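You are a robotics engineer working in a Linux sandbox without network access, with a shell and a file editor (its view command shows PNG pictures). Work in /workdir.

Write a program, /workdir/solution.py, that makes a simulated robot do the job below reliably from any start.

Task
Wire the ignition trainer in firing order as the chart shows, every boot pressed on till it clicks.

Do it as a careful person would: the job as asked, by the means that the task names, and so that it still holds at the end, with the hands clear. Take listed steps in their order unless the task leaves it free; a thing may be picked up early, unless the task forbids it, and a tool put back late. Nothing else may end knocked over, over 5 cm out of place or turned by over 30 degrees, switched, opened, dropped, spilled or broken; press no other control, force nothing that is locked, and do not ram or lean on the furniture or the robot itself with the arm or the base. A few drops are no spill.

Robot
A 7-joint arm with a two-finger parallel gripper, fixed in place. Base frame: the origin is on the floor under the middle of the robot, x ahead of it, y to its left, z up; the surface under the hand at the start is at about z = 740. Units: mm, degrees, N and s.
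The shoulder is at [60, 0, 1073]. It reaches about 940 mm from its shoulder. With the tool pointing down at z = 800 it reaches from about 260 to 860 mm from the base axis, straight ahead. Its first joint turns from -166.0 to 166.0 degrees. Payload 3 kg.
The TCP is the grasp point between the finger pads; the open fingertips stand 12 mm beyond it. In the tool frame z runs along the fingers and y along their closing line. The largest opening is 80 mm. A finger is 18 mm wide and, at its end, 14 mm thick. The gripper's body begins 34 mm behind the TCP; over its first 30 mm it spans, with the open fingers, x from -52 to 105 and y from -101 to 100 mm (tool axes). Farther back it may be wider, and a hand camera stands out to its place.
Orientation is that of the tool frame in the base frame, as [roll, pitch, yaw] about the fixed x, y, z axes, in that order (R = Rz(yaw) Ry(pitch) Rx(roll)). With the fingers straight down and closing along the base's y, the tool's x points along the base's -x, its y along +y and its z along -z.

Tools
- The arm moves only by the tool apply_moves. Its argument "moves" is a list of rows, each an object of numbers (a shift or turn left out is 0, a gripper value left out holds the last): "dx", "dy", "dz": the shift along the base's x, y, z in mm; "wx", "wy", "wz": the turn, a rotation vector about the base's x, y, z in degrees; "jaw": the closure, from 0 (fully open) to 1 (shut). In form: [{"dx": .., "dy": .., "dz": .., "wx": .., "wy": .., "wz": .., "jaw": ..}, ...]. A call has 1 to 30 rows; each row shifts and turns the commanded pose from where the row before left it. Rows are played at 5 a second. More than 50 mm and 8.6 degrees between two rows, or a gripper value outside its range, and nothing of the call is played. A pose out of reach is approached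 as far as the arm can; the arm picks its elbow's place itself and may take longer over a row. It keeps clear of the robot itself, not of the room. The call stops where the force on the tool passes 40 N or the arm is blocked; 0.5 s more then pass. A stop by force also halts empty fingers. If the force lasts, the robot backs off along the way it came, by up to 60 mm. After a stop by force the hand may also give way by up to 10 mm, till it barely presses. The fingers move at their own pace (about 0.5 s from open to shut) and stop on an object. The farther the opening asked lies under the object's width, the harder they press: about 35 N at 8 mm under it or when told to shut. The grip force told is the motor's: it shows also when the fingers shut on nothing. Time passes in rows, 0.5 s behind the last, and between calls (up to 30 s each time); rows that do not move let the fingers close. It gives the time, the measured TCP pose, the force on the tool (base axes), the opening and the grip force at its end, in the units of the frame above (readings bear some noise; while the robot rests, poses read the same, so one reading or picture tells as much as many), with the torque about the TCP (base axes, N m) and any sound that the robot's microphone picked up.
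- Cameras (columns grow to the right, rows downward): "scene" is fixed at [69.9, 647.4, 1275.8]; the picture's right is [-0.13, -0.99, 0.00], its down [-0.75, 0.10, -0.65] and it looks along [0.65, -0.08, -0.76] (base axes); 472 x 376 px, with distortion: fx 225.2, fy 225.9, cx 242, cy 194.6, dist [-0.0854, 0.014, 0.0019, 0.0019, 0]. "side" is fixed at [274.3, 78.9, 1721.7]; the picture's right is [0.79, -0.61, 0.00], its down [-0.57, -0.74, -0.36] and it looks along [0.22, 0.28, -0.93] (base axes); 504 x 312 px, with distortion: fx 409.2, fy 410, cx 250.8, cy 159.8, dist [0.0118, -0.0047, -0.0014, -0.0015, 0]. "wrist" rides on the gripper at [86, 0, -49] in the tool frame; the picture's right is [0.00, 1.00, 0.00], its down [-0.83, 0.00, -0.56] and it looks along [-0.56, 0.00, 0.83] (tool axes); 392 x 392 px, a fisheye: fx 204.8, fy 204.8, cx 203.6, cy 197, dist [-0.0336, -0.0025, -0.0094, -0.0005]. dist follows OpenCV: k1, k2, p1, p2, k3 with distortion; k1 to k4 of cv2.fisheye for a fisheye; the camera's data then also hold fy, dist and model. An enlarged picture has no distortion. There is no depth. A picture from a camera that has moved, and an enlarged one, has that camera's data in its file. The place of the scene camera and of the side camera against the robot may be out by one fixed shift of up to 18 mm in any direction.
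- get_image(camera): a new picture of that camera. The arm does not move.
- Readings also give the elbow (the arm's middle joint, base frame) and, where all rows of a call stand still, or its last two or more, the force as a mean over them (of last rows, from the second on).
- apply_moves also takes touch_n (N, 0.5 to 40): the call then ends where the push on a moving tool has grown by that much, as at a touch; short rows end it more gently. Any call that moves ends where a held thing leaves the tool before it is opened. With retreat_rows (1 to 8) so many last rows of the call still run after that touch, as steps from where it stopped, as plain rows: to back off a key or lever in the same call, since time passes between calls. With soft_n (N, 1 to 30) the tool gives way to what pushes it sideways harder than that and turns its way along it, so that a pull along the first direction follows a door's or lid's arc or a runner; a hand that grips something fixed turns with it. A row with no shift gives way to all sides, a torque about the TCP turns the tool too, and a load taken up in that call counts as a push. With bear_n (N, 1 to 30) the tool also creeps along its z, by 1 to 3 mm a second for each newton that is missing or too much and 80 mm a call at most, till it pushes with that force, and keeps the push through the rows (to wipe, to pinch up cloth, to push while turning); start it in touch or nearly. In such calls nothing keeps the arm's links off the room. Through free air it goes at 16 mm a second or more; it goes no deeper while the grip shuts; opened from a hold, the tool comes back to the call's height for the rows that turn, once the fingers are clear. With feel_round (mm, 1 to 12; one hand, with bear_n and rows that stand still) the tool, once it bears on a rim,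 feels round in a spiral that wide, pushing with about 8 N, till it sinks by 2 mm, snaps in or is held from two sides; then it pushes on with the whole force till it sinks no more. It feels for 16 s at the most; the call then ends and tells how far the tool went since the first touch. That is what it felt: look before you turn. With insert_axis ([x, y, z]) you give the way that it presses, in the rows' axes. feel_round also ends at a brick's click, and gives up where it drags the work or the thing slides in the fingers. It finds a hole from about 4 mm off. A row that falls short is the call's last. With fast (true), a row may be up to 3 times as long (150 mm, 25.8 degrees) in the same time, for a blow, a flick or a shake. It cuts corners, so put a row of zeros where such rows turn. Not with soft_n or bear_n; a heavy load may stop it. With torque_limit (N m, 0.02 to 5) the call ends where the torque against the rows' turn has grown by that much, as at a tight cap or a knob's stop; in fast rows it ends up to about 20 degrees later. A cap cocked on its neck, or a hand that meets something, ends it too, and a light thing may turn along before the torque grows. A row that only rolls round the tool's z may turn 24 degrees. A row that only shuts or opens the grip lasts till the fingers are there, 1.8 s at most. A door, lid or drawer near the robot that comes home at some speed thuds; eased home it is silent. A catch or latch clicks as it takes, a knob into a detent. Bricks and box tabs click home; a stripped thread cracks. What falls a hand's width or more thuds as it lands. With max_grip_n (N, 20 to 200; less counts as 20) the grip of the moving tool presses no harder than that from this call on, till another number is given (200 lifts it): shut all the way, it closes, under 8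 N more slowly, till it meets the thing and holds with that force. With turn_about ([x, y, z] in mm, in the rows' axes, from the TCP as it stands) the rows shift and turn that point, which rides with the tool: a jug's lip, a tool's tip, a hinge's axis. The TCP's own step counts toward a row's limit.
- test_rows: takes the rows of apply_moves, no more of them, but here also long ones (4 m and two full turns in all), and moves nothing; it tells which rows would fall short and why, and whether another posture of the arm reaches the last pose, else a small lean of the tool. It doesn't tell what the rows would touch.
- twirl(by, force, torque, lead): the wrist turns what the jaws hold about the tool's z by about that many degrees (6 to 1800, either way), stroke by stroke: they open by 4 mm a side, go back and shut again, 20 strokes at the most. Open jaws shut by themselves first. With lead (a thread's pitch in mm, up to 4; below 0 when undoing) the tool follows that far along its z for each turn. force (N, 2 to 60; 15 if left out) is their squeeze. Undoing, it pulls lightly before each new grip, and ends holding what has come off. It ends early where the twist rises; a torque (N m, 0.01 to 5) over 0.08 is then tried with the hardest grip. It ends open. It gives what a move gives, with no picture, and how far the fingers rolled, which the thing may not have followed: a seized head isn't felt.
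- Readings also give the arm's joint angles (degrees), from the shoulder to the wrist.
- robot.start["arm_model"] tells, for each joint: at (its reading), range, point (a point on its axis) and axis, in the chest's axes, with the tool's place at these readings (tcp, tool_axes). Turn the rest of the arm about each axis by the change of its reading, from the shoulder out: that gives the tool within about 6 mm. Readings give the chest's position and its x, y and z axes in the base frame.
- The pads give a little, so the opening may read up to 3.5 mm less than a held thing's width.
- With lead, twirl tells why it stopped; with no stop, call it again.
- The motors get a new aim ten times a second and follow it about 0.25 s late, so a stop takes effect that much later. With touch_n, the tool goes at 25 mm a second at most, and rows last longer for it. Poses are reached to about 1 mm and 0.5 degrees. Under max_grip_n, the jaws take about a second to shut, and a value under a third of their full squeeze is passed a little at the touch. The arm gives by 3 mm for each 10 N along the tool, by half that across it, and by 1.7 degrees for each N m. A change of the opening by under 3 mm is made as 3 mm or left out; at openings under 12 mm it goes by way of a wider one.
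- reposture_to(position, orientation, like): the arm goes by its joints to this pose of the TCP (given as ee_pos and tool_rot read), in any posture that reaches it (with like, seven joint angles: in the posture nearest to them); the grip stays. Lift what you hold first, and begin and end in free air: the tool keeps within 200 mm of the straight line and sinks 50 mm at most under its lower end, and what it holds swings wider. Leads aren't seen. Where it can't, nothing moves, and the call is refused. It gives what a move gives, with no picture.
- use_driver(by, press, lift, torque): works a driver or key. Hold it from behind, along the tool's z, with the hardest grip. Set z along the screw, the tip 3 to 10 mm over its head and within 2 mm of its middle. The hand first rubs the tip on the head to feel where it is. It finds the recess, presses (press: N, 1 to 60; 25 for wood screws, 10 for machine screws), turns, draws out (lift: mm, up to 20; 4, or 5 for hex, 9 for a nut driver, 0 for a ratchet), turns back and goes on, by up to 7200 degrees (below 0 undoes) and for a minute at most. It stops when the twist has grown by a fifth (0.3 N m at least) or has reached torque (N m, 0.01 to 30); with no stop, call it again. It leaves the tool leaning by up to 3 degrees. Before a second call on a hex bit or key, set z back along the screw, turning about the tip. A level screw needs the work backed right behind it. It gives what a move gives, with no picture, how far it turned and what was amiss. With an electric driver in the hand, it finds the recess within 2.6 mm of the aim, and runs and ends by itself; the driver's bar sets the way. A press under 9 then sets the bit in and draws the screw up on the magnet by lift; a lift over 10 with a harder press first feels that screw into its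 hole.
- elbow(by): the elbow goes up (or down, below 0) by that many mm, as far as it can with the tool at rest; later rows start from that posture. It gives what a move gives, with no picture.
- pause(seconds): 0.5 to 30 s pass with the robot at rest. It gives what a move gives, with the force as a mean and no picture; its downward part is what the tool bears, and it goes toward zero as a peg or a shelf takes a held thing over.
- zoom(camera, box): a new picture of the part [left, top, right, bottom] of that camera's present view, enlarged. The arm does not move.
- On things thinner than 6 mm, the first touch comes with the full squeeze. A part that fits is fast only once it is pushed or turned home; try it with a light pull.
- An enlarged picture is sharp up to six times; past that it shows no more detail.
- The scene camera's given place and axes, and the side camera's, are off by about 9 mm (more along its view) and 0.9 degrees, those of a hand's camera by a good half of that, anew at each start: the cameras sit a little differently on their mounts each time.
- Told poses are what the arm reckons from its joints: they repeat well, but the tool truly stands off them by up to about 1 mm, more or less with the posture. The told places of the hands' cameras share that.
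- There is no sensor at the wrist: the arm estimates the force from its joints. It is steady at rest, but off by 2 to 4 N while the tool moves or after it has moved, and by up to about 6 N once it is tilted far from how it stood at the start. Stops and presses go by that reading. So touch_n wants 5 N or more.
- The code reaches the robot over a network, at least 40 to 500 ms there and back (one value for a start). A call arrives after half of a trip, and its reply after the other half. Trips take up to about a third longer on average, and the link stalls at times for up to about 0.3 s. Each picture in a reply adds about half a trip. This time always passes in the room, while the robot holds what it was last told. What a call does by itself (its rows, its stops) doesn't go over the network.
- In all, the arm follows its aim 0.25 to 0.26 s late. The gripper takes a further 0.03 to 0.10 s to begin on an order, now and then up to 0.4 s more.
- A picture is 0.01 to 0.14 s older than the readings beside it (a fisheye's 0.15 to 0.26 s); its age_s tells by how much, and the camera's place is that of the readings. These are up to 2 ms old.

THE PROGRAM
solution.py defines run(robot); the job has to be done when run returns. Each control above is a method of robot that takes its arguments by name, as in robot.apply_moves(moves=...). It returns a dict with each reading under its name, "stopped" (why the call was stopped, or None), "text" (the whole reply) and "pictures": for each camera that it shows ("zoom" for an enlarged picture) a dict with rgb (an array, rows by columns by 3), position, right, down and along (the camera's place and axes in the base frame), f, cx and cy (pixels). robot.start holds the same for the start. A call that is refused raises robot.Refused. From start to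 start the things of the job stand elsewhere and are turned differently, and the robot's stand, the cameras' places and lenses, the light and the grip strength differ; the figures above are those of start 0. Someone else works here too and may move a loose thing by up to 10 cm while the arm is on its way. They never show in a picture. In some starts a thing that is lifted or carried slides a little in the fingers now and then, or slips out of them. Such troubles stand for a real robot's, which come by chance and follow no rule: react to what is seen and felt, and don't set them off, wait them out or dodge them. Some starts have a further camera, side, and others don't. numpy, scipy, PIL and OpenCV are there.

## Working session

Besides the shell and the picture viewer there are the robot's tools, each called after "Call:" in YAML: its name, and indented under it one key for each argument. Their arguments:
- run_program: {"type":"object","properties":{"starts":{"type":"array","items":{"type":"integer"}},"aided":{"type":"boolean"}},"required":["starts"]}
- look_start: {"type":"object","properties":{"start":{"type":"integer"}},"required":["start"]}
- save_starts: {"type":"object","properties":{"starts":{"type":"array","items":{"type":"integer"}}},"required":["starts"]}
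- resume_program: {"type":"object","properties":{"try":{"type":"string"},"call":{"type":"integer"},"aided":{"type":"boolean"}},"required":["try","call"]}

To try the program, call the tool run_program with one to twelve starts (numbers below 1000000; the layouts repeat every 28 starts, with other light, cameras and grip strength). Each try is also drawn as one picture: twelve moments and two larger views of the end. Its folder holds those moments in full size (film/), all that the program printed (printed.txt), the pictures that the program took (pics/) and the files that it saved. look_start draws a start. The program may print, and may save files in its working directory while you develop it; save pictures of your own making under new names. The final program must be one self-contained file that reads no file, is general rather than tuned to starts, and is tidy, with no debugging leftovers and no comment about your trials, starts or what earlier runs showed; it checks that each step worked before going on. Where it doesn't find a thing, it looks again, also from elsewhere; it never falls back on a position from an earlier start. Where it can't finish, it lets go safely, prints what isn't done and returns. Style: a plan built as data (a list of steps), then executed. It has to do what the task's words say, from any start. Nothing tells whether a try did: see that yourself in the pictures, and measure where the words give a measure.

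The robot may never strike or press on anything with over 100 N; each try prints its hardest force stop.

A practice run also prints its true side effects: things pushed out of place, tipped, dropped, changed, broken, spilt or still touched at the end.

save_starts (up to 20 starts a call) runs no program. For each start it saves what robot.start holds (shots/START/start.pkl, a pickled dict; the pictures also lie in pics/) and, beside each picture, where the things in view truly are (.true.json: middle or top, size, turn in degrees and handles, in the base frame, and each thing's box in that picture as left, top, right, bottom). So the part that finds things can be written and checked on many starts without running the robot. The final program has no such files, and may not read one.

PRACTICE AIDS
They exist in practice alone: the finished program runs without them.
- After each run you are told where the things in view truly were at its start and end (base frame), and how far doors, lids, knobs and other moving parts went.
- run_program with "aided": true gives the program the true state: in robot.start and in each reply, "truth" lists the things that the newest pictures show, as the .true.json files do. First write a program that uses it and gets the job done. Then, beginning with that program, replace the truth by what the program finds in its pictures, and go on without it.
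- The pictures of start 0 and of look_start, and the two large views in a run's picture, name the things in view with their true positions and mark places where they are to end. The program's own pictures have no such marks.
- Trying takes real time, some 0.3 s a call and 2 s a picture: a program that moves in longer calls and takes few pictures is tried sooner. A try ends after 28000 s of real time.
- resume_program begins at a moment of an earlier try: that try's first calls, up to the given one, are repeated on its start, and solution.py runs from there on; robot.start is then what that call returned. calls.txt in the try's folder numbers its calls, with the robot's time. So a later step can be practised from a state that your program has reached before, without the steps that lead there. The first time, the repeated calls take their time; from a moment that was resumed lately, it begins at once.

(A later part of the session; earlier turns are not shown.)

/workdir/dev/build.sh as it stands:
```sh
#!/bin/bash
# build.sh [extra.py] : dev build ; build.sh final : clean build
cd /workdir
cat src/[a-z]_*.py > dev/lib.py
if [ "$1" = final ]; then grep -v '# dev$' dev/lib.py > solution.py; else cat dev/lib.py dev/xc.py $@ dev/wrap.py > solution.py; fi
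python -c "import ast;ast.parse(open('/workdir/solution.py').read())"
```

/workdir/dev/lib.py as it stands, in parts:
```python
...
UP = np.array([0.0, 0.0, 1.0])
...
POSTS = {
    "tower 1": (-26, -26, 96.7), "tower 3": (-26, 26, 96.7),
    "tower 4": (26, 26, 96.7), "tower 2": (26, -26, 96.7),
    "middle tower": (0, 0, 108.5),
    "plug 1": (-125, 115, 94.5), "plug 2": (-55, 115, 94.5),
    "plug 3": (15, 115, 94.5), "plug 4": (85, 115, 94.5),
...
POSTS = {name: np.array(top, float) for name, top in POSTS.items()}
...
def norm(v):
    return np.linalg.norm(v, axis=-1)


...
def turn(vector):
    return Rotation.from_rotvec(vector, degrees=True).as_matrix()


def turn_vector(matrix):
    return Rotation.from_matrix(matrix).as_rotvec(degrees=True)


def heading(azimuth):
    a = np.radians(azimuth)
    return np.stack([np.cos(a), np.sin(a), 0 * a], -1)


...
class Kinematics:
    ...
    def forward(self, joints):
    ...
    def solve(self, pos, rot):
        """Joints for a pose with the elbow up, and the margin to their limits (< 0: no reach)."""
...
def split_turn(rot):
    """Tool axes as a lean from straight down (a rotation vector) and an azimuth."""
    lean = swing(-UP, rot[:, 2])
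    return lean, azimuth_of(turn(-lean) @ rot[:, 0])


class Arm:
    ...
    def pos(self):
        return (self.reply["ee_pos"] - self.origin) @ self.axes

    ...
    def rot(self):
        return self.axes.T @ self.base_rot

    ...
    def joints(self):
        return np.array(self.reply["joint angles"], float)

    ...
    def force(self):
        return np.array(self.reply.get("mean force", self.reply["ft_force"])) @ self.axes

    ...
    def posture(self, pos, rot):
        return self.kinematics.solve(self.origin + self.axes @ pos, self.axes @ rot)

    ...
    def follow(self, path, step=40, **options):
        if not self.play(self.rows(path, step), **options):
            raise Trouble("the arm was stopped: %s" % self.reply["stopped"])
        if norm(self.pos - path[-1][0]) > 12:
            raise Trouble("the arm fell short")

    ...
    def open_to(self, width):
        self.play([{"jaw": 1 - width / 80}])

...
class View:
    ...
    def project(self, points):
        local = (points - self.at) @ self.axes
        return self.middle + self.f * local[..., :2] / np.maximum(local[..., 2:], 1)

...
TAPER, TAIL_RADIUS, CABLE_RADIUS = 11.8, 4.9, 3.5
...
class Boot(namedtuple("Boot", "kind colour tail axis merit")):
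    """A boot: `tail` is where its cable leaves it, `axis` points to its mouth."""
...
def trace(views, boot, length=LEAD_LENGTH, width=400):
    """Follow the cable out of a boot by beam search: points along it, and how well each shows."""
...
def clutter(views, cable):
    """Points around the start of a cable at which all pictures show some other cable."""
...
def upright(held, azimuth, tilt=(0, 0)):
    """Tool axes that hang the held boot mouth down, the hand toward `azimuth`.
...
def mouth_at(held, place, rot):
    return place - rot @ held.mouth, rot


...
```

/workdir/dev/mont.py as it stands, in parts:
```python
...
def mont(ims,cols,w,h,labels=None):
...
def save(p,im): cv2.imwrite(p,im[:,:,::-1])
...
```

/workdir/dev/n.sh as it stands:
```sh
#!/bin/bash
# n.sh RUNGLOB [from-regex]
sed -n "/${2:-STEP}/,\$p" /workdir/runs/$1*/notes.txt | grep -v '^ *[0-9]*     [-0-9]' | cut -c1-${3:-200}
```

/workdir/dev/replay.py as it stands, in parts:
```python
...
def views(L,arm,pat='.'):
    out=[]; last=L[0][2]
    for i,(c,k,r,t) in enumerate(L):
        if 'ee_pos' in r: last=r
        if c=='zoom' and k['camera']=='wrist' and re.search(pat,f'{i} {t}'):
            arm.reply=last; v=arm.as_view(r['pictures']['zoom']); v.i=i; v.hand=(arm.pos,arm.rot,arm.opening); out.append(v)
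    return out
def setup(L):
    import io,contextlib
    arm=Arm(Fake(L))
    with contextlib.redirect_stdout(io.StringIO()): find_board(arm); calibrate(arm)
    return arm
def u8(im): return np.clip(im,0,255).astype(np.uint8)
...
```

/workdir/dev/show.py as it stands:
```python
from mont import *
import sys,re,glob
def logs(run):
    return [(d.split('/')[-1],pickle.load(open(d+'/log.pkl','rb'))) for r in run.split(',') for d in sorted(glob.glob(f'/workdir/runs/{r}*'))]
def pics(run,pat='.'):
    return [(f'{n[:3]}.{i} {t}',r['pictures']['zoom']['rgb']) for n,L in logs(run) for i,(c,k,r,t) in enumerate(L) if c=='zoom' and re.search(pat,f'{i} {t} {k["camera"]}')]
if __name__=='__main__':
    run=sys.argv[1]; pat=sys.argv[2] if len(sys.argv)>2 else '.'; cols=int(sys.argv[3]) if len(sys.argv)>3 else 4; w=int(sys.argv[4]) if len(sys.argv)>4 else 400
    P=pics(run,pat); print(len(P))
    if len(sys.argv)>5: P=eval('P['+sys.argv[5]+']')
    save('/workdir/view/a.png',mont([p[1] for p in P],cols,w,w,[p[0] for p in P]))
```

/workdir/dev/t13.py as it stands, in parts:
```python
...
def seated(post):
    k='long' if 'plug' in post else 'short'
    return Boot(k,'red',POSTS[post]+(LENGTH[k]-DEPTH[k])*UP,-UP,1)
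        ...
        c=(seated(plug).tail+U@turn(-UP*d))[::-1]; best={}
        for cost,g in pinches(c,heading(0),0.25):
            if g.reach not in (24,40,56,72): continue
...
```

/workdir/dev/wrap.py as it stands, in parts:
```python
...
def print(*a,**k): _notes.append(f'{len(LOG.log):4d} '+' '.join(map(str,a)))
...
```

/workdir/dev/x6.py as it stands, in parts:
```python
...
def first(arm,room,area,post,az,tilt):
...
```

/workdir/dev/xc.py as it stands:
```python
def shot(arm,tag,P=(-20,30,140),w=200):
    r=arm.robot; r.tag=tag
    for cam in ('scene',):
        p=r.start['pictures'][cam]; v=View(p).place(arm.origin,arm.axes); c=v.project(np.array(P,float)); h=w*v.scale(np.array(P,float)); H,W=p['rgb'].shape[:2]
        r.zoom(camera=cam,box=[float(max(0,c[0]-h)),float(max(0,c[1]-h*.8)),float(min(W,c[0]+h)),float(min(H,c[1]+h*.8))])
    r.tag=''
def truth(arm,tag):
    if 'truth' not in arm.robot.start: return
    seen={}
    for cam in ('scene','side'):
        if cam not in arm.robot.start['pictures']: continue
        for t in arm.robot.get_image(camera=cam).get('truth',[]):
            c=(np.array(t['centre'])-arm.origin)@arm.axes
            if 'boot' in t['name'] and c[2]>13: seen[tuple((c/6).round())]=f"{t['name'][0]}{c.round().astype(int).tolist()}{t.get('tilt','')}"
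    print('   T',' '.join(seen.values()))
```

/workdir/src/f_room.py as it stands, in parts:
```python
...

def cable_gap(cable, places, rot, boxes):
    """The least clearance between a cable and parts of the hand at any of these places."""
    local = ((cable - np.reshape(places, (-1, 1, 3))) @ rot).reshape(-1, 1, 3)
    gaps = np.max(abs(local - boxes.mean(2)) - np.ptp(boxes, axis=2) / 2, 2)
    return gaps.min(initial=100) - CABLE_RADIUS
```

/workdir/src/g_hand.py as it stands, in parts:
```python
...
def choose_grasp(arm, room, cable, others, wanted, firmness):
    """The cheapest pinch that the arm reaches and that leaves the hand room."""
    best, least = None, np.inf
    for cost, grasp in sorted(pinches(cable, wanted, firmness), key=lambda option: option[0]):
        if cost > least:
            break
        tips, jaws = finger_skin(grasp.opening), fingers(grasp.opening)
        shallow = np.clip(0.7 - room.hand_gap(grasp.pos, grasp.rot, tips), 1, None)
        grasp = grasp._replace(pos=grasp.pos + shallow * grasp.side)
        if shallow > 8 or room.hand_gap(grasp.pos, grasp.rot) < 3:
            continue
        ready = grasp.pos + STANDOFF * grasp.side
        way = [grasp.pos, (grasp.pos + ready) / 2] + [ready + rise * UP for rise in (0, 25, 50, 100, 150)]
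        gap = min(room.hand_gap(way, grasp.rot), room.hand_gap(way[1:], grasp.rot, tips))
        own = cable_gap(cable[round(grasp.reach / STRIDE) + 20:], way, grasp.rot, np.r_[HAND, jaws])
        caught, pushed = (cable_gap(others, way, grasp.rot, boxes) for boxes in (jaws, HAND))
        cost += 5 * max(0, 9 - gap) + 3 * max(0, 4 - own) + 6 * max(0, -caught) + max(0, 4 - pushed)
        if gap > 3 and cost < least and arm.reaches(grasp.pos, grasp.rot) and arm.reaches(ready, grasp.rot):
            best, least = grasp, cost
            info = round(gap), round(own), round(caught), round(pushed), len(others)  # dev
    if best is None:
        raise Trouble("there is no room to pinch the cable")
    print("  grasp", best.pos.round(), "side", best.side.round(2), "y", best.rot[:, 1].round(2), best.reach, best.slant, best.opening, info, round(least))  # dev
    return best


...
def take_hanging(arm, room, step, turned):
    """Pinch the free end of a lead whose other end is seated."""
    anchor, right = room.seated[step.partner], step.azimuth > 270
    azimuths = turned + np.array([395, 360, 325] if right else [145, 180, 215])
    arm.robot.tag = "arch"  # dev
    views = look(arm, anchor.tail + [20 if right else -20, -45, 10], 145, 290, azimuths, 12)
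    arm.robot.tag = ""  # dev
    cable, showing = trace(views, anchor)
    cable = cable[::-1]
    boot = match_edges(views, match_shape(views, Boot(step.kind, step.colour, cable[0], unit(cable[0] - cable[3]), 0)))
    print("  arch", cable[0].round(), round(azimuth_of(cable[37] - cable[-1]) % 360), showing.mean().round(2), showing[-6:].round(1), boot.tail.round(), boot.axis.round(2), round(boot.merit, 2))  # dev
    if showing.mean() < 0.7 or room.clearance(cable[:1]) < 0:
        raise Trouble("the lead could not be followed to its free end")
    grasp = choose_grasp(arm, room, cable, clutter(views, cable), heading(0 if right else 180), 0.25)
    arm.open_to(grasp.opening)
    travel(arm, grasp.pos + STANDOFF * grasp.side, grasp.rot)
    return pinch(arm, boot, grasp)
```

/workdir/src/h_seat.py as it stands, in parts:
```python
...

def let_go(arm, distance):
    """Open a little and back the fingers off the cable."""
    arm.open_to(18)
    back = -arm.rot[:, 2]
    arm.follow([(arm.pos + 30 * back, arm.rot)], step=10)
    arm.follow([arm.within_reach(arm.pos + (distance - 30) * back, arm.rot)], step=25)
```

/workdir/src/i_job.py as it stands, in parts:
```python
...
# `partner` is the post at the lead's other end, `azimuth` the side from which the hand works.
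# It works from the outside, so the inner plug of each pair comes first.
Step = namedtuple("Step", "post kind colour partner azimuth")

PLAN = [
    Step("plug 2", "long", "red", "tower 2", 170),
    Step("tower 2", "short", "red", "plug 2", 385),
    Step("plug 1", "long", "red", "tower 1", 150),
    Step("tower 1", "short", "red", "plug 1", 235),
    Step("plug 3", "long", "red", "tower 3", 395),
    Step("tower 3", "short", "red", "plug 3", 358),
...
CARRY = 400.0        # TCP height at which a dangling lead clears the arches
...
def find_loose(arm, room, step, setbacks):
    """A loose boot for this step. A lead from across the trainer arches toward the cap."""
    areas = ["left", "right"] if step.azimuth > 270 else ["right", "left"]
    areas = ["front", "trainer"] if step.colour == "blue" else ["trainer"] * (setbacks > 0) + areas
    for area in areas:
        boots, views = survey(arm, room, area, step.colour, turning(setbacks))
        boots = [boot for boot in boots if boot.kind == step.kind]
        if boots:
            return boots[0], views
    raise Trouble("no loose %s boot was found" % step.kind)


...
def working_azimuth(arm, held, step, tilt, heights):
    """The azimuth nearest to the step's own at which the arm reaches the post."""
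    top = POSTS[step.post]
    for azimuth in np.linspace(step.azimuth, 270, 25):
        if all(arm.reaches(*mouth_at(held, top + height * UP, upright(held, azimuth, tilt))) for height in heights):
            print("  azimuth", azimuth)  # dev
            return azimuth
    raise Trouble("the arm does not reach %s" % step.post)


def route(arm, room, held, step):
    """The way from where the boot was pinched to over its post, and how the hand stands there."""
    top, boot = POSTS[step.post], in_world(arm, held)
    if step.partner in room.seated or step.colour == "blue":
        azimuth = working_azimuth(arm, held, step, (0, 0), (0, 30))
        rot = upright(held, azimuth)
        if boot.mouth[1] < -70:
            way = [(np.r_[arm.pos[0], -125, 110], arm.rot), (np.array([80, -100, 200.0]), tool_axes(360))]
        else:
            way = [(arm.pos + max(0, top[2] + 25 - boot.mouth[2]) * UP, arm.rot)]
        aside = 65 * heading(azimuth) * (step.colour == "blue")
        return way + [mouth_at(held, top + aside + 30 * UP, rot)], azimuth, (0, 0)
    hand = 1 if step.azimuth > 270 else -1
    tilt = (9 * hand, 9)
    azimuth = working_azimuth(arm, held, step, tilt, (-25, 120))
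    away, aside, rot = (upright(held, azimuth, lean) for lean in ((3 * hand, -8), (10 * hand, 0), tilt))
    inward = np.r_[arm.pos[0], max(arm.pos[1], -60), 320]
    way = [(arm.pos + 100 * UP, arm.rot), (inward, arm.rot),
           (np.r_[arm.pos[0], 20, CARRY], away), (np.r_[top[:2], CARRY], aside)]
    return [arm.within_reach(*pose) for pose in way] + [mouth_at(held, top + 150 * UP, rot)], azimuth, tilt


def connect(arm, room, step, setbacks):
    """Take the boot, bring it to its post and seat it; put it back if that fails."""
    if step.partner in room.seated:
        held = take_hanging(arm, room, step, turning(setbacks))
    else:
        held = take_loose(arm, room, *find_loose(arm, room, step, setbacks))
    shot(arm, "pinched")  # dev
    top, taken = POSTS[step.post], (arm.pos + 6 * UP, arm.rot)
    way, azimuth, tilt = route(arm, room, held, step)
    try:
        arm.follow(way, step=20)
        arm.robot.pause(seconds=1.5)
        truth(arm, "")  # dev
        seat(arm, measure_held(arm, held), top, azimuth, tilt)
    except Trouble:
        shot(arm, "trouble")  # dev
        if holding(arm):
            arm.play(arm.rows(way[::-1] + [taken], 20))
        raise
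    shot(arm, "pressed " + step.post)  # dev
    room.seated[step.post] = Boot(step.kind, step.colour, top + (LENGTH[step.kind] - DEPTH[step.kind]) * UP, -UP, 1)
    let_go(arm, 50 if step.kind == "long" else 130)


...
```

```bash
cd /workdir/dev && cat > t21.py <<'E'
from replay import *
n,L=logs('031')[0]; arm=setup(L)
print(L[0][2]['arm_model']['range'])
ax=turn([0,50,0])@UP; held=Boot('long','red',16*ax+[-5,0,5],ax,0)
for az in (150,170,190,210,230,250,270,310,350,395):
    for h in (-25,120):
        j,m=arm.posture(*mouth_at(held,POSTS['plug 2']+h*UP,upright(held,az,(-9,9) if az<270 else (9,9))))
        print(az,h,j.round(),round(m),end=' | ')
    print()
V=[v for v in views(L,arm,'survey') if 136<v.i<148]; print([v.i for v in V])
V=V[-3:]
b=Boot('long','red',np.array([237,-137.5,9]),np.array([-1,-.02,0]),1)
c=trace(V,b,120)[0]; P=clutter(V,c); print(np.histogram(P[:,2],[0,10,20,30,50,100,200])[0]); print(P[P[:,2]>20][::3])
ims=[]
for v in V:
    im=u8(v.rgb*1.3).copy()
    for p in v.project(P): cv2.circle(im,tuple(p.astype(int)),1,(0,255,0),-1)
    ims.append(im)
save('/workdir/view/a.png',mont(ims,3,520,520))
E
python t21.py
```

```text
[[-164.0, 164.0], [-99.0, 99.0], [-164.0, 164.0], [6.0, 174.0], [-164.0, 164.0], [-33.0, 179.0], [-209.0, 119.0]]
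150 -25 [ 64.  61.  -4.  57. -39. 104. 146.] -27 | 150 120 [ 65.  52.  -3.  54. -43. 114. 138.] -19 | 
170 -25 [ 67.  47.  -4.  84. -50.  84. 145.] -26 | 170 120 [ 67.  35.  -3.  83. -51.  92. 136.] -17 | 
190 -25 [ 67.  37.  -6. 102. -65.  66. 144.] -25 | 190 120 [ 66.  23.  -4. 103. -62.  73. 133.] -14 | 
210 -25 [ 66.  30.  -8. 114. -85.  49. 147.] -28 | 210 120 [ 63.  14.  -4. 117. -77.  54. 131.] -12 | 
230 -25 [  63.   27.  -11.  120. -112.   35.  156.] -37 | 230 120 [ 57.   9.  -6. 123. -96.  34. 132.] -13 | 
250 -25 [  62.   26.  -15.  118. -149.   24.  177.] -58 | 250 120 [  54.   10.   -9.  120. -127.   14.  147.] -28 | 
270 -25 [ 85.  45. -36. 130.   3. -44.  18.] -11 | 270 120 [  57.   12.  -11.  116. -145.    8.  140.] -21 | 
310 -25 [  32.   26.   12.  120.  120.   32. -159.] 44 | 310 120 [  39.    9.    6.  123.  102.   29. -134.] 51 | 
350 -25 [  28.   35.    6.  106.   70.   62. -145.] 64 | 350 120 [  29.   21.    4.  107.   66.   68. -132.] 67 | 
395 -25 [  31.   62.    4.   56.   39.  105. -146.] 37 | 395 120 [  30.   52.    3.   53.   43.  114. -138.] 47 | 
[140, 143, 146]
[125  24   0   0   2   0]
[[278.5 -87.5  97.5]]
```

View /workdir/view/a.png

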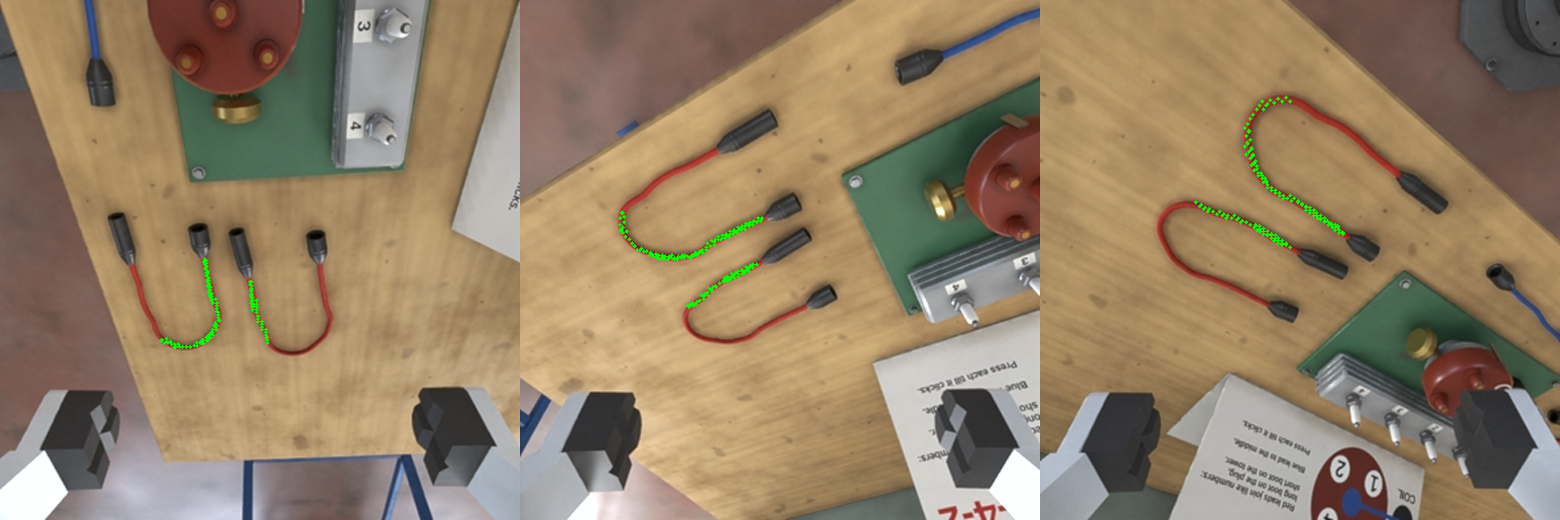

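```bash
cd /workdir/dev && cat > t22.py <<'E'
from replay import *
n,L=logs('031')[0]; arm=setup(L); K=arm.kinematics
ax=turn([0,50,0])@UP; held=Boot('long','red',16*ax+[-5,0,5],ax,0)
def ik(pos,rot,j,j3):
    j=j.copy(); W=np.array([1,1,0,1,1,1,1.])
    for t in np.linspace(j[2],j3,6):
      j[2]=t
      for _ in range(30):
        here,tool,points,axes=K.forward(j); e=np.r_[pos-here,5.2*turn_vector(rot@tool.T)]
        if norm(e)<.5: break
        J=np.r_[np.cross(axes,here-points).T,300*axes.T]*W; s=np.degrees(J.T@np.linalg.solve(J@J.T+50*np.eye(6),e))*W; j=j+s/max(1,abs(s).max()/10)
    return j,norm(e),points[3]
for post,az in (('plug 2',170),('plug 1',150),('tower 1',235),('tower 1',190)):
  for h in (-25,120):
    p,r=mouth_at(held,POSTS[post]+h*UP,upright(held,az,(-9,9) if 'plug' in post else (0,0))); j0,m=arm.posture(p,r)
    print(post,az,h)
    for j3 in (-60,-30,0,30,60):
        j,e,el=ik(arm.origin+arm.axes@p,arm.axes@r,j0,j3); print('    ',j.round(),round(e),((el-arm.origin)@arm.axes).round())
E
python t22.py
```

```text
plug 2 170 -25
     [106.  68. -60.  87.  -1.  69. 119.] 0 [-262. -332.  411.]
     [ 86.  51. -30.  86. -33.  75. 137.] 0 [-185. -297.  476.]
     [ 63.  47.   0.  84. -53.  85. 146.] 0 [-118. -273.  489.]
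     [ 42.  52.  30.  82. -72.  98. 151.] 0 [ -54. -252.  473.]
     [ 25.  66.  60.  82. -95. 115. 153.] 0 [  10. -233.  421.]
plug 2 170 120
     [106.  52. -60.  86. -15.  77. 117.] 0 [-231. -349.  497.]
     [ 86.  38. -30.  85. -38.  85. 129.] 0 [-162. -329.  537.]
     [ 64.  35.   0.  83. -53.  93. 136.] 0 [-109. -311.  545.]
     [ 43.  39.  30.  82. -67. 103. 141.] 0 [ -58. -291.  535.]
     [ 25.  51.  60.  81. -86. 118. 144.] 0 [  -3. -265.  499.]
plug 1 150 -25
     [ 86.  84. -60.  35.  12. 112. 130.] 0 [-181. -257.  324.]
     [ 78.  77. -30.  35. -15. 112. 138.] 0 [-169. -251.  336.]
     [ 68.  75.   0.  32. -41. 117. 143.] 0 [-155. -245.  332.]
     [ 60.  79.  30.  28. -69. 123. 146.] 0 [-152. -243.  323.]
     [ 55.  85.  60.  27. -98. 130. 146.] 0 [-153. -244.  319.]
plug 1 150 120
     [ 81.  77. -60.  23.   4. 124. 122.] 3 [-173. -256.  379.]
     [ 78.  68. -30.  31. -21. 122. 129.] 3 [-156. -246.  363.]
     [ 69.  64.   0.  32. -45. 125. 136.] 4 [-160. -248.  364.]
     [ 60.  67.  30.  30. -70. 132. 138.] 6 [-169. -252.  359.]
     [  61.   77.   60.   18. -105.  137.  132.] 6 [-155. -248.  381.]
tower 1 235 -25
     [ 108.   20.  -60.  139. -114.   17.  155.] 0 [-126. -415.  616.]
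     [  78.   11.  -30.  141. -113.   27.  147.] 0 [ -66. -412.  629.]
     [  49.   10.    0.  141. -114.   32.  144.] 0 [ -36. -411.  631.]
     [  19.   11.   30.  142. -114.   36.  142.] 0 [  -7. -410.  630.]
     [ -11.   18.   60.  143. -116.   44.  137.] 0 [  46. -409.  620.]
tower 1 235 120
     [112. -23. -60. 145. -95.  46. 111.] 0 [  80. -513.  640.]
     [ 79. -13. -30. 145. -89.  34. 112.] 0 [   6. -522.  657.]
     [ 47. -11.   0. 145. -86.  28. 111.] 0 [ -28. -524.  659.]
     [ 16. -13.  30. 145. -82.  22. 110.] 0 [ -64. -525.  657.]
     [-17. -24.  60. 147. -67.   9. 102.] 0 [-141. -525.  639.]
tower 1 190 -25
     [117.  33. -60. 132. -34.  40. 123.] 0 [-204. -413.  574.]
     [ 88.  20. -30. 130. -54.  52. 136.] 0 [-118. -387.  604.]
     [ 59.  18.   0. 129. -63.  59. 140.] 0 [ -70. -374.  608.]
     [ 30.  21.  30. 128. -70.  67. 144.] 0 [ -22. -361.  603.]
     [  3.  34.  60. 127. -81.  82. 147.] 0 [  59. -341.  573.]
tower 1 190 120
     [120.   4. -60. 128. -52.  67. 124.] 0 [ -68. -460.  646.]
     [ 90.   2. -30. 128. -54.  68. 124.] 0 [ -58. -457.  646.]
     [ 60.   2.   0. 128. -55.  69. 125.] 0 [ -52. -455.  646.]
     [ 31.   2.  30. 128. -56.  70. 125.] 0 [ -47. -454.  646.]
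     [  1.   4.  60. 127. -57.  72. 126.] 0 [ -36. -450.  645.]
```

```bash
cd /workdir && python - <<'E'
p='src/f_room.py'; s=open(p).read()
s=s[:s.index("def cable_gap")]+'''def cable_gap(cable, places, rot, boxes):
    """The clearance between a cable (bar two stray points) and parts of the hand at these places."""
    local = (cable[:, None] - np.reshape(places, (-1, 3))) @ rot
    gaps = np.max(abs(local[:, :, None] - boxes.mean(2)) - np.ptp(boxes, axis=2) / 2, 3).min((1, 2))
    return np.sort(np.r_[gaps, 100, 100, 100])[2] - CABLE_RADIUS


'''
open(p,'w').write(s)

p='src/g_hand.py'; s=open(p).read()
s=s.replace("if shallow > 8 or","if shallow > 12.5 or")
s=s.replace("cost += 5 * max(0, 9 - gap) + 3 * max(0, 4 - own) + 6 * max(0, -caught) + max(0, 4 - pushed)",
"cost += (5 * max(0, 9 - gap) + 3 * max(0, shallow - 8) + 3 * max(0, 4 - own)\n                 + 6 * max(0, -caught) + max(0, 4 - pushed))")
s=s.replace("""    anchor, right = room.seated[step.partner], step.azimuth > 270
    azimuths = turned + np.array([395, 360, 325] if right else [145, 180, 215])
""","""    anchor = room.seated[step.partner]
""")
s=s.replace("anchor.tail + [20 if right else -20, -45, 10], 145, 290, azimuths, 12)","anchor.tail + [20, -45, 10], 145, 290, turned + np.array([395, 360, 325]), 12)")
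s=s.replace("heading(0 if right else 180)","heading(0)")
open(p,'w').write(s)

p='src/h_seat.py'; s=open(p).read()
s=s.replace('''def let_go(arm, distance):
    """Open a little and back the fingers off the cable."""
    arm.open_to(18)
''','''def bend_forward(arm):
    """Kink the cable over its seated boot, so that the lead arches toward the cap."""
    arm.open_to(26)
    start = arm.pos + 8 * UP
    arm.follow([(start, arm.rot), (start + 20 * heading(285), arm.rot), (start, arm.rot)], step=4)


def let_go(arm, distance):
    """Open a little and back the fingers off the cable."""
    arm.open_to(max(18, arm.opening))
''')
open(p,'w').write(s)

p='src/i_job.py'; s=open(p).read()
s=s.replace('''# It works from the outside, so the inner plug of each pair comes first.
''','''# It works from the right, so the leads are fitted from left to right.
''')
s=s.replace('''    Step("plug 2", "long", "red", "tower 2", 170),
    Step("tower 2", "short", "red", "plug 2", 385),
    Step("plug 1", "long", "red", "tower 1", 150),
    Step("tower 1", "short", "red", "plug 1", 235),
''','''    Step("plug 1", "long", "red", "tower 1", 395),
    Step("tower 1", "short", "red", "plug 1", 390),
    Step("plug 2", "long", "red", "tower 2", 395),
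    Step("tower 2", "short", "red", "plug 2", 385),
''')
s=s.replace('''    """A loose boot for this step. A lead from across the trainer arches toward the cap."""
    areas = ["left", "right"] if step.azimuth > 270 else ["right", "left"]
''','''    """A loose boot for this step, and the pictures that show it."""
    areas = ["left", "right"] if POSTS[step.post][0] < 0 else ["right", "left"]
''')
s=s.replace("np.linspace(step.azimuth, 270, 25)","range(step.azimuth, 310, -5)")
s=s.replace('''    hand = 1 if step.azimuth > 270 else -1
    tilt = (9 * hand, 9)
''','''    tilt = (12, 4)
''')
s=s.replace("((3 * hand, -8), (10 * hand, 0), tilt))","((4, -12), (14, -4), tilt))")
s=s.replace('''    inward = np.r_[arm.pos[0], max(arm.pos[1], -60), 320]
    way = [(arm.pos + 100 * UP, arm.rot), (inward, arm.rot),
           (np.r_[arm.pos[0], 20, CARRY], away), (np.r_[top[:2], CARRY], aside)]
''','''    inward, beside = np.r_[arm.pos[0], max(arm.pos[1], -60), 320], np.r_[arm.pos[0], 20, CARRY]
    way = [(arm.pos + 100 * UP, arm.rot), (inward, arm.rot), (beside, away), (beside, aside),
           (np.r_[top[:2], CARRY], rot)]
''')
s=s.replace('''    let_go(arm, 50 if step.kind == "long" else 130)
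''','''    if step.colour == "red" and step.partner not in room.seated:
        bend_forward(arm)
    let_go(arm, 50 if step.kind == "long" else 130)
''')
open(p,'w').write(s)
E
dev/build.sh
```

```text
(no output)
```

Call:
run_program:
  starts: [0]
  aided: true

```text
start 0: the program ran to its end; ended at 410 s after 279 calls; force stops 1, the hardest at 77 N; side effects: none; picture: runs/032_start0/film.png
truly, at the start (base frame, mm): plug lead middle [172.0, 555.0, 745.0]; long boot middle [251.0, 469.0, 749.0], turned 66.0 degrees; short boot middle [281.0, 548.0, 751.0], turned -151.0 degrees; plug lead middle [622.0, 78.0, 745.0]; long boot middle [514.0, 123.0, 749.0], turned -157.0 degrees; short boot middle [578.0, 178.0, 751.0], turned 53.0 degrees; plug lead middle [257.0, 671.0, 745.0]; long boot middle [345.0, 593.0, 749.0], turned 72.0 degrees; short boot middle [366.0, 675.0, 751.0], turned -145.0 degrees; plug lead middle [736.0, 163.0, 745.0]; long boot middle [623.0, 195.0, 749.0], turned -150.0 degrees; short boot middle [680.0, 257.0, 751.0], turned 60.0 degrees; coil lead middle [349.0, 378.0, 804.0]; short boot middle [415.0, 250.0, 751.0], turned -144.0 degrees
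truly, at the end (base frame, mm): plug lead middle [488.0, 403.0, 943.0]; long boot middle [507.0, 485.0, 839.0], turned 160.0 degrees; short boot middle [465.0, 330.0, 843.0], turned 165.0 degrees; plug lead middle [516.0, 155.0, 748.0]; long boot middle [470.0, 251.0, 749.0], turned -144.0 degrees; short boot middle [553.0, 234.0, 752.0], turned -154.0 degrees; plug lead middle [446.0, 443.0, 942.0]; long boot middle [457.0, 534.0, 839.0], turned 165.0 degrees; short boot middle [428.0, 367.0, 844.0], turned 176.0 degrees; plug lead middle [736.0, 163.0, 745.0]; long boot middle [623.0, 195.0, 749.0], turned -150.0 degrees; short boot middle [680.0, 257.0, 751.0], turned 60.0 degrees; coil lead middle [349.0, 378.0, 804.0]; short boot middle [415.0, 250.0, 751.0], turned -144.0 degrees; chart middle [703.0, 590.0, 873.0], turned -47.0 degrees
cpu ; 24 ; last ; [' 277 STEP plug 3'] ;  261 setback: the arm fell short ;  279 setback: the arm fell short ; 
Refused: -0.0012499999999999734 is not a number from 0 to 1
```

```bash
cd /workdir && dev/n.sh 032 STEP 170 | grep -v -E 'seen|cable'
```

```text
  29 STEP plug 1
  39   grasp [-290.   55.   16.] side [-0.1  -0.05  0.99] y [ 0.43 -0.9  -0.  ] 16.0 52 24 (12, 16, 20, 6, 234) 32
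  43   close [-245.3   75.2    9.4] [ 0.9   0.43 -0.03] 0.61
  45   pinched 5.7 [-0.3  0.8  0.4] [ 0.4 -0.1  2.4]
  46   azimuth 395
  51    T l[-126, 107, 274]14 s[-73, 63, 208]22
  53   held [ 9.4 -0.1 18.2] [ 0.82 -0.02  0.57] 0.72 [-130.   112.3  244.3] 13
  56   held [ 9.2  0.4 18.4] [ 0.82 -0.03  0.57] 0.75 [-125.6  114.6  114.2] 13
  59   held [ 9.4 -0.1 17.9] [ 0.81 -0.03  0.59] 0.75 [-124.9  115.3  103.7] 14
  82    T l[-124, 113, 99]3 s[-92, 60, 39]20
  82 STEP tower 1
  92   arch [-90.  54.  55.] 301 0.92 [0.8 0.8 0.9 0.9 0.9 0.8] [-92.  54.  52.] [-0.09  0.4  -0.91] 0.43
  92   grasp [-67.  26. 144.] side [ 0.96  0.25 -0.13] y [ 0.17 -0.89 -0.43] 96.0 45 24 (10, 19, 20, 22, 115) 89
  96   pinched 5.7 [ 0.4 -0.7 -1.2] [ 1.3 -1.4  1.6]
  97   azimuth 390
 101    T l[-124, 113, 99]4 s[-35, -17, 147]8
 103   held [63.5 -9.4 72.4] [ 0.78 -0.13  0.62] 0.6 [-35.7 -14.3 127.5] 10
 106   held [ 64.3 -10.6  71.4] [ 0.78 -0.16  0.6 ] 0.67 [-26.1 -23.3 116.6] 2
 109   held [ 64.4 -10.3  70.4] [ 0.77 -0.16  0.61] 0.66 [-25.1 -25.3 106.6] 2
 118   held [11.1 -0.1 12.6] [ 0.81 -0.17  0.57] 0.55 [-26.3 -27.2  92.7] 4
 133    T l[-124, 113, 99]3 s[-26, -26, 104]4
 133 STEP plug 2
 143   grasp [-270.  -95.   16.] side [-0.08 -0.03  1.  ] y [ 0.31 -0.95  0.  ] 16.0 52 24 (14, 17, 40, 10, 138) 31
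 147   close [-224.   -79.5    9.3] [ 0.95  0.32 -0.02] 0.6
 149   pinched 5.7 [ 0.2 -0.8 -0.1] [-1.4 -0.7  0.6]
 150   azimuth 395
 155    T l[-55, 109, 274]14 s[-4, 63, 208]21 l[-124, 113, 99]3 s[-26, -26, 104]4
 157   held [ 9.5 -0.  17.9] [ 0.84 -0.02  0.55] 0.7 [-58.6 115.8 243.9] 13
 160   held [ 9.7 -0.1 17.5] [ 0.83 -0.03  0.56] 0.74 [-56.3 114.4 113.9] 14
 163   held [ 9.3 -0.  17.5] [ 0.83 -0.03  0.56] 0.73 [-54.2 115.4 104.2] 13
 184    T l[-54, 114, 99]3 s[-25, 63, 39]22 l[-124, 113, 99]3 s[-26, -26, 104]4
 184 STEP tower 2
 194   arch [-25.  56.  55.] 299 0.93 [0.9 0.9 0.8 0.8 0.8 0.7] [-21.  56.  58.] [ 0.17  0.87 -0.46] 0.38
 194   grasp [ -4.  31. 129.] side [ 0.93  0.37 -0.01] y [ 0.36 -0.91 -0.19] 80.0 45 29 (11, 4, 33, 26, 109) 83
 198   pinched 5.7 [ 0.6 -0.1  1. ] [ 0.9 -1.   2.2]
 199   azimuth 385
 203    T l[-54, 114, 99]3 s[17, -29, 144]3 l[-124, 113, 99]3 s[-26, -26, 104]4
 205   held [48.8 -1.2 65.4] [ 0.78 -0.01  0.63] 0.57 [ 17.4 -28.3 125.7] 6
 208   held [49.6 -0.6 64.9] [ 0.79 -0.01  0.62] 0.55 [ 27.5 -26.3 116.7] 1
 211   held [49.8 -0.5 64.5] [ 0.78 -0.02  0.62] 0.52 [ 26.6 -25.2 106.3] 1
 220   held [ 9.7 -0.1 14.3] [ 0.84 -0.01  0.55] 0.6 [ 25.9 -26.8  92.4] 6
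 235    T l[-54, 114, 99]3 s[26, -26, 103]5 l[-124, 113, 99]3 s[-26, -26, 104]4
 235 STEP plug 3
 246   grasp [ 255. -137.   16.] side [0.04 0.   1.  ] y [ 0.19  0.98 -0.01] 16.0 45 29 (9, 11, 18, 0, 136) 22
 251   close [ 207.3 -137.4   10.9] [-1.   -0.02 -0.02] 0.7
 253   pinched 5.7 [ 1.1  0.4 -0.1] [ 1.2 -1.3  3.7]
 254   azimuth 395
 261 setback: the arm fell short
 277   inspect plug 1 [ 1.  -1.8 -0.3] 3 0.56
 277   inspect tower 1 [-0.7  0.5  0.6] 7 0.41
 277   inspect plug 2 [ 0.8 -1.7 -0.2] 2 0.62
 277   inspect tower 2 [-0.3  0.7  0.4] 5 0.38
 277 STEP plug 3
 279 setback: the arm fell short
!! th / 80}])
    ~~~~~~~~~^^^^^^^^^^^^^^^^^^^^^^^^^^^
  File "solution.py", line 227, in play
    self.reply = self.robot.apply_moves(moves=rows[first:first + 30], **options)
                 ~~~~~~~~~~~~~~~~~~~~~~^^^^^^^^^^^^^^^^^^^^^^^^^^^^^^^^^^^^^^^^^
  File "solution.py", line 1219, in call
    r=f(**k); s.log.append((n,k,r,s.tag)); return r
           ~~~~~~~~~~~~^^
Refused: -0.0012499999999999734 is not a number from 0 to 1
```

```bash
cd /workdir/dev && cat > calls.py <<'E'
from replay import *
n,L=logs(sys.argv[1])[0]; arm=setup(L)
for i in range(int(sys.argv[2]),min(len(L),int(sys.argv[3]))):
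    c,k,r,t=L[i]
    if 'ee_pos' not in r or c=='pause': continue
    arm.reply=r; l,a=split_turn(arm.rot)
    print(i,c[:5],len(k.get('moves',[])),arm.pos.round(),'az',round(a%360),'lean',l[:2].round(),arm.joints.round(),arm.force.round(),arm.opening,r['stopped'] or '',r.get('heard') or '')
    if len(sys.argv)>4: print('     ',r['text'][:int(sys.argv[4])].replace('\n',' | '))
E
python calls.py 032 252 280; python - <<'E'
from replay import *
n,L=logs('032')[0]
for i in range(254,262): print(i,L[i][0],L[i][2].get('text','')[:330].replace('\n',' | '))
E
```

```text
252 apply 1 [ 256. -136.   16.] az 169 lean [ 9. 46.] [ 134.  -55. -135.  115.   -1.   54.   52.] [ 1. -1.  4.] 5.7  
254 apply 30 [255. -29. 352.] az 258 lean [-1. 39.] [ 132.  -50. -101.   88.  -11.   93.   -2.] [ 1. -2.  1.] 5.7  
255 apply 30 [178.  49. 399.] az 40 lean [-16.  42.] [ 164.  -66.  -94.   50.  -25.  120. -124.] [ 1. -1.  1.] 5.7  
256 apply 10 [169.  52. 399.] az 40 lean [-17.  42.] [ 164.  -67.  -94.   51.  -24.  120. -122.] [ 2. -1.  2.] 5.7  
258 apply 30 [123.  70. 372.] az 40 lean [-18.  44.] [ 164.  -69.  -94.   58.  -24.  113. -119.] [ 1. -1.  2.] 5.7  
259 apply 30 [124.  -2. 300.] az 195 lean [ 3. 32.] [ 141.  -22. -115.  112.   12.   67.   51.] [ 0. -1.  2.] 5.7  
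260 apply 18 [123. -83.  16.] az 183 lean [ 1. 34.] [ 149.  -47. -134.  127.   -7.   37.   59.] [2. 0. 6.] 5.7 stopped in row 18: the force on the tool passed its limit at 77 N (the readings are from after the stop); the commanded pose is now the measured one 
261 apply 1 [123. -83.  16.] az 183 lean [ 1. 34.] [ 149.  -47. -134.  127.   -7.   37.   59.] [2. 1. 6.] 17.7  
262 apply 4 [140. -84.  41.] az 182 lean [ 1. 34.] [ 146.  -45. -132.  127.   -6.   40.   58.] [ 0. -1.  2.] 17.7  
263 apply 2 [157. -85.  66.] az 182 lean [ 1. 34.] [ 143.  -42. -129.  126.   -5.   44.   57.] [-1. -0.  1.] 17.7  
264 apply 1 [157. -85.  65.] az 182 lean [ 1. 34.] [ 143.  -42. -129.  126.   -5.   44.   57.] [-1. -0.  1.] 80.1  
265 apply 16 [-114.   17.  302.] az 200 lean [ 2. -5.] [101.   7. -47. 117.   0.  57.  79.] [-1.  0.  2.] 80.1  
268 apply 9 [-54. -44. 301.] az 250 lean [ 5. -2.] [102. -13. -52. 133. -17.  51.  36.] [-1. -0.  2.] 80.1  
271 apply 8 [ 15. -43. 301.] az 290 lean [4. 2.] [110. -20. -68. 132. -21.  53.  -9.] [-0. -1.  2.] 80.1  
274 apply 9 [ 73.  16. 301.] az 340 lean [1. 5.] [138. -30. -96. 115. -29.  63. -60.] [1. 0. 2.] 80.1  
277 apply 1 [ 73.  16. 301.] az 340 lean [1. 5.] [138. -30. -96. 115. -29.  63. -60.] [1. 0. 2.] 80.1  
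278 apply 23 [-139.   35.  340.] az 209 lean [0. 1.] [164. -42. -90. 106. -43.  77. 100.] [ 0. -1.  1.] 80.1  
254 apply_moves t: 363.9 | ee_pos: [624.3, 165.4, 1091.8] | tool_rot: [141.3, -8.5, -143.6] | ft_force: [-0.7, -1.9, 0.6] | wrist_torque: [0.15, -0.22, -0.2] | grip_width: 5.7 | grasp_force: 35.4 | joint angles: [132.2, -50.4, -101.3, 87.8, -11.4, 92.9, -1.7] | elbow: [290.0, -134.1, 1262.1] | joints allow a turn about the tool's z of: [140.0, -230.0] | chest posi
255 apply_moves t: 369.9 | ee_pos: [625.5, 275.2, 1139.4] | tool_rot: [-161.8, 41.9, 2.4] | ft_force: [0.5, -1.6, 1.2] | wrist_torque: [0.15, -0.19, -0.21] | grip_width: 5.7 | grasp_force: 35.2 | joint angles: [163.5, -66.4, -94.2, 50.1, -24.6, 120.3, -123.6] | elbow: [363.1, -3.8, 1194.0] | out of reach, approached as far as the arm can: row 27 (row 27: joint 1
256 apply_moves t: 370.7 | ee_pos: [621.0, 284.2, 1138.8] | tool_rot: [-161.7, 42.4, 2.5] | ft_force: [0.5, -1.7, 1.6] | wrist_torque: [0.27, -0.26, -0.25] | grip_width: 5.7 | grasp_force: 35.3 | joint angles: [163.7, -66.7, -93.9, 51.0, -24.2, 119.5, -122.5] | elbow: [364.0, -3.0, 1193.0] | out of reach, approached as far as the arm can: row 1 (row 1: joint 1 a
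257 zoom 2.89 times; it has an f, cx and cy of its own
258 apply_moves t: 372.2 | ee_pos: [601.4, 328.8, 1112.3] | tool_rot: [-161.5, 44.1, 2.7] | ft_force: [-0.1, -1.1, 1.9] | wrist_torque: [0.09, -0.26, 0.01] | grip_width: 5.7 | grasp_force: 34.9 | joint angles: [163.9, -68.8, -93.5, 58.0, -23.5, 113.4, -119.0] | elbow: [367.9, -2.8, 1181.8] | out of reach, approached as far as the arm can: row 4 (row 4: joint 1 a
259 apply_moves t: 379.1 | ee_pos: [550.4, 277.5, 1040.4] | tool_rot: [168.0, -29.6, 153.1] | ft_force: [-0.5, -1.0, 2.3] | wrist_torque: [0.11, -0.16, -0.06] | grip_width: 5.7 | grasp_force: 35.0 | joint angles: [141.1, -21.5, -114.7, 112.1, 12.2, 67.0, 50.6] | elbow: [221.9, -35.1, 1354.1] | joints allow a turn about the tool's z of: [70.0, -300.0] | chest posit
260 apply_moves t: 383.4 | ee_pos: [493.2, 220.8, 756.3] | tool_rot: [177.1, -34.0, 138.4] | ft_force: [2.0, -1.5, 6.2] | wrist_torque: [0.13, -0.09, 0.14] | grip_width: 5.7 | grasp_force: 35.1 | joint angles: [148.8, -47.4, -133.9, 127.3, -6.8, 36.7, 58.6] | elbow: [322.8, -90.1, 1244.9] | joints allow a turn about the tool's z of: [70.0, -300.0] | chest position
261 apply_moves t: 384.4 | ee_pos: [493.3, 220.9, 756.5] | tool_rot: [177.1, -34.0, 138.4] | ft_force: [1.6, -0.3, 4.9] | mean force: [1.83, -0.6, 5.69] | wrist_torque: [0.09, -0.13, 0.09] | grip_width: 17.7 | grasp_force: 0.1 | joint angles: [148.8, -47.4, -133.9, 127.3, -6.7, 36.7, 58.6] | elbow: [322.8, -90.1, 1244.9] | joints allow a turn about the tool's z of
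```

```bash
cd /workdir/dev && python calls.py 032 1 253 | awk 'NR%1==0' | grep -E '^[0-9]+ apply ([5-9]|[0-9][0-9]) ' | sed -E 's/lean \[[^]]*\]//; s/\] \[[^]]*\] [0-9.]+ *$/]/' | cut -c1-110 | head -60; python - <<'E'
from replay import *
n,L=logs('032')[0]
print(L[255][2]['text'][330:900]); print(L[255][2].keys())
E
```

```text
5 apply 8 [-88. -27. 296.] az 272  [ 52.   6.  -1. 114.   1.  75.   4.]
8 apply 14 [-28.   4. 213.] az 179  [ 52.   9.  -6. 126.   1.  46.  90.]
11 apply 16 [-92.  48. 199.] az 269  [46. 39.  6. 80.  1. 96.  7.]
14 apply 5 [ 87.  45. 199.] az 269  [35. 39.  0. 78. -5. 96. -7.]
17 apply 16 [ 22.   2. 214.] az 359  [ 23.   9.  17. 126.  -4.  45. -92.]
20 apply 10 [  2.  -2. 256.] az 324  [  16.    1.   19.  134.   59.   42. -109.]
23 apply 15 [ -4.   1. 257.] az 34  [  16.   20.   20.  104.   19.   82. -139.]
26 apply 20 [ -1.  20. 331.] az 270  [ 29.   3.  13. 114.  -0.  62.  -2.]
30 apply 12 [-409.  -86.  323.] az 225  [ 56.  10.  30. 108.  -6.  63.  89.]
33 apply 10 [-234. -127.  323.] az 290  [ 49. -14.  21. 135.   6.  59.   2.]
36 apply 10 [-124.   15.  323.] az 355  [ 44.   4.  11. 115.  -1.  62. -74.]
40 apply 17 [-296.   52.   59.] az 26  [ 70.  48.  12.  93. -60.  66. -44.]
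43 apply 11 [-291.   55.   16.] az 26  [ 70.  53.  10.  90. -62.  64. -42.]
46 apply 30 [-290.   19.  401.] az 39  [  31.   18.   31.   93.   35.   82. -121.]
47 apply 16 [-111.  104.  320.] az 41  [  22.   42.   24.   71.   33.   99. -134.]
53 apply 14 [-104.  110.  190.] az 41  [  24.   54.   22.   69.   31.   95. -140.]
60 apply 13 [-114.  118.  159.] az 41  [  26.   58.   22.   65.   30.   94. -140.]
74 apply 13 [-115.  118.  149.] az 41  [  26.   59.   22.   65.   30.   93. -140.]
78 apply 7 [-76. 139. 340.] az 41  [  25.   60.   27.   39.   30.  115. -124.]
83 apply 8 [-11. 136. 310.] az 35  [  32.   31.   12.   78.    3.   80. -128.]
86 apply 8 [ 10.  70. 310.] az 0  [  30.   14.    9.  104.   11.   64. -101.]
89 apply 8 [-11.   4. 310.] az 325  [ 31.  -1.  10. 125.  14.  51. -67.]
93 apply 21 [-25.  38. 139.] az 24  [  26.   30.    6.  113.   61.   66. -170.]
94 apply 12 [-67.  26. 143.] az 24  [  27.   27.    8.  118.   64.   63. -170.]
97 apply 11 [-27. -26. 259.] az 30  [  31.   17.    2.  108.   31.   88. -142.]
113 apply 10 [-26. -26. 145.] az 27  [  30.   33.    4.  103.   30.   87. -142.]
118 apply 5 [-25. -23. 144.] az 27  [  30.   34.    4.  102.   30.   87. -142.]
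129 apply 6 [ 58.  39. 341.] az 27  [  24.   37.    2.   68.   30.  118. -131.]
134 apply 28 [-409.  -88.  324.] az 225  [ 68.   9.  17. 109.  -3.  63.  87.]
137 apply 10 [-235. -126.  324.] az 290  [ 66. -13.   5. 134.   1.  59.   6.]
140 apply 10 [-124.   14.  323.] az 355  [ 60.   4.  -5. 115.   1.  62. -76.]
144 apply 16 [-274.  -95.   61.] az 18  [ 79.  32.   6. 119. -51.  61. -30.]
147 apply 12 [-270.  -96.   15.] az 18  [ 80.  38.   4. 117. -53.  58. -27.]
150 apply 30 [-270.   21.  402.] az 37  [  53.   17.    4.   90.   37.   89. -121.]
151 apply 19 [-41. 107. 320.] az 41  [  33.   44.   -1.   62.   45.  111. -142.]
157 apply 14 [-34. 110. 189.] az 41  [  33.   57.   -1.   58.   45.  109. -148.]
164 apply 13 [-45. 119. 158.] az 41  [  33.   62.    0.   54.   44.  108. -147.]
176 apply 13 [-44. 119. 150.] az 41  [  32.   63.    1.   54.   43.  108. -147.]
180 apply 7 [ -7. 120. 339.] az 41  [  26.   62.    8.   31.   45.  126. -129.]
185 apply 8 [ 59. 136. 310.] az 35  [  45.   33.  -14.   74.   16.   83. -140.]
188 apply 8 [ 80.  70. 310.] az 0  [  50.   17.  -20.  100.   18.   68. -112.]
191 apply 8 [ 59.   3. 310.] az 325  [ 53.   0. -20. 123.  14.  53. -74.]
195 apply 20 [ 38.  49. 128.] az 26  [  41.   39.  -17.   96.   50.   82. -160.]
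196 apply 12 [ -4.  31. 130.] az 27  [  44.   34.  -15.  105.   51.   77. -160.]
199 apply 10 [ 26. -27. 242.] az 25  [  45.   20.  -19.  107.   36.   90. -148.]
215 apply 9 [ 27. -26. 145.] az 25  [  42.   33.  -18.  105.   41.   89. -154.]
220 apply 5 [ 30. -24. 143.] az 25  [  42.   34.  -18.  104.   41.   90. -154.]
230 apply 5 [121.  21. 216.] az 25  [  33.   40.  -18.   81.   38.  106. -151.]
231 apply 6 [121.  21. 340.] az 25  [  32.   34.  -19.   73.   39.  118. -143.]
236 apply 30 [ 86.  20. 340.] az 196  [ 78.   9. -48. 108.  11.  69.  55.]
240 apply 10 [ 171. -137.  323.] az 242  [ 79. -28. -55. 136. -26.  64.  23.]
243 apply 10 [ 350. -123.  323.] az 307  [106. -35. -91. 113. -37.  72. -53.]
247 apply 30 [ 255. -136.  101.] az 169  [ 128.  -45. -127.  119.    3.   61.   54.]
251 apply 12 [ 256. -136.   16.] az 169  [ 134.  -55. -135.  115.   -1.   54.   52.]
 at its end (1 is at the shoulder); short by 17.0 mm and 1.0 degrees)
joints allow a turn about the tool's z of: [240.0, -90.0]
chest position: [-0.0, 0.2, 1073.2]
chest axes: [[1.0, 0.0001, 0.0], [-0.0001, 1.0, 0.0], [0.0, 0.0, 1.0]]
dict_keys(['stopped', 'text', 't', 'ee_pos', 'tool_rot', 'ft_force', 'wrist_torque', 'grip_width', 'grasp_force', 'joint angles', 'elbow', 'out of reach, approached as far as the arm can', "joints allow a turn about the tool's z of", 'chest position', 'chest axes', 'truth', 'pictures'])
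```

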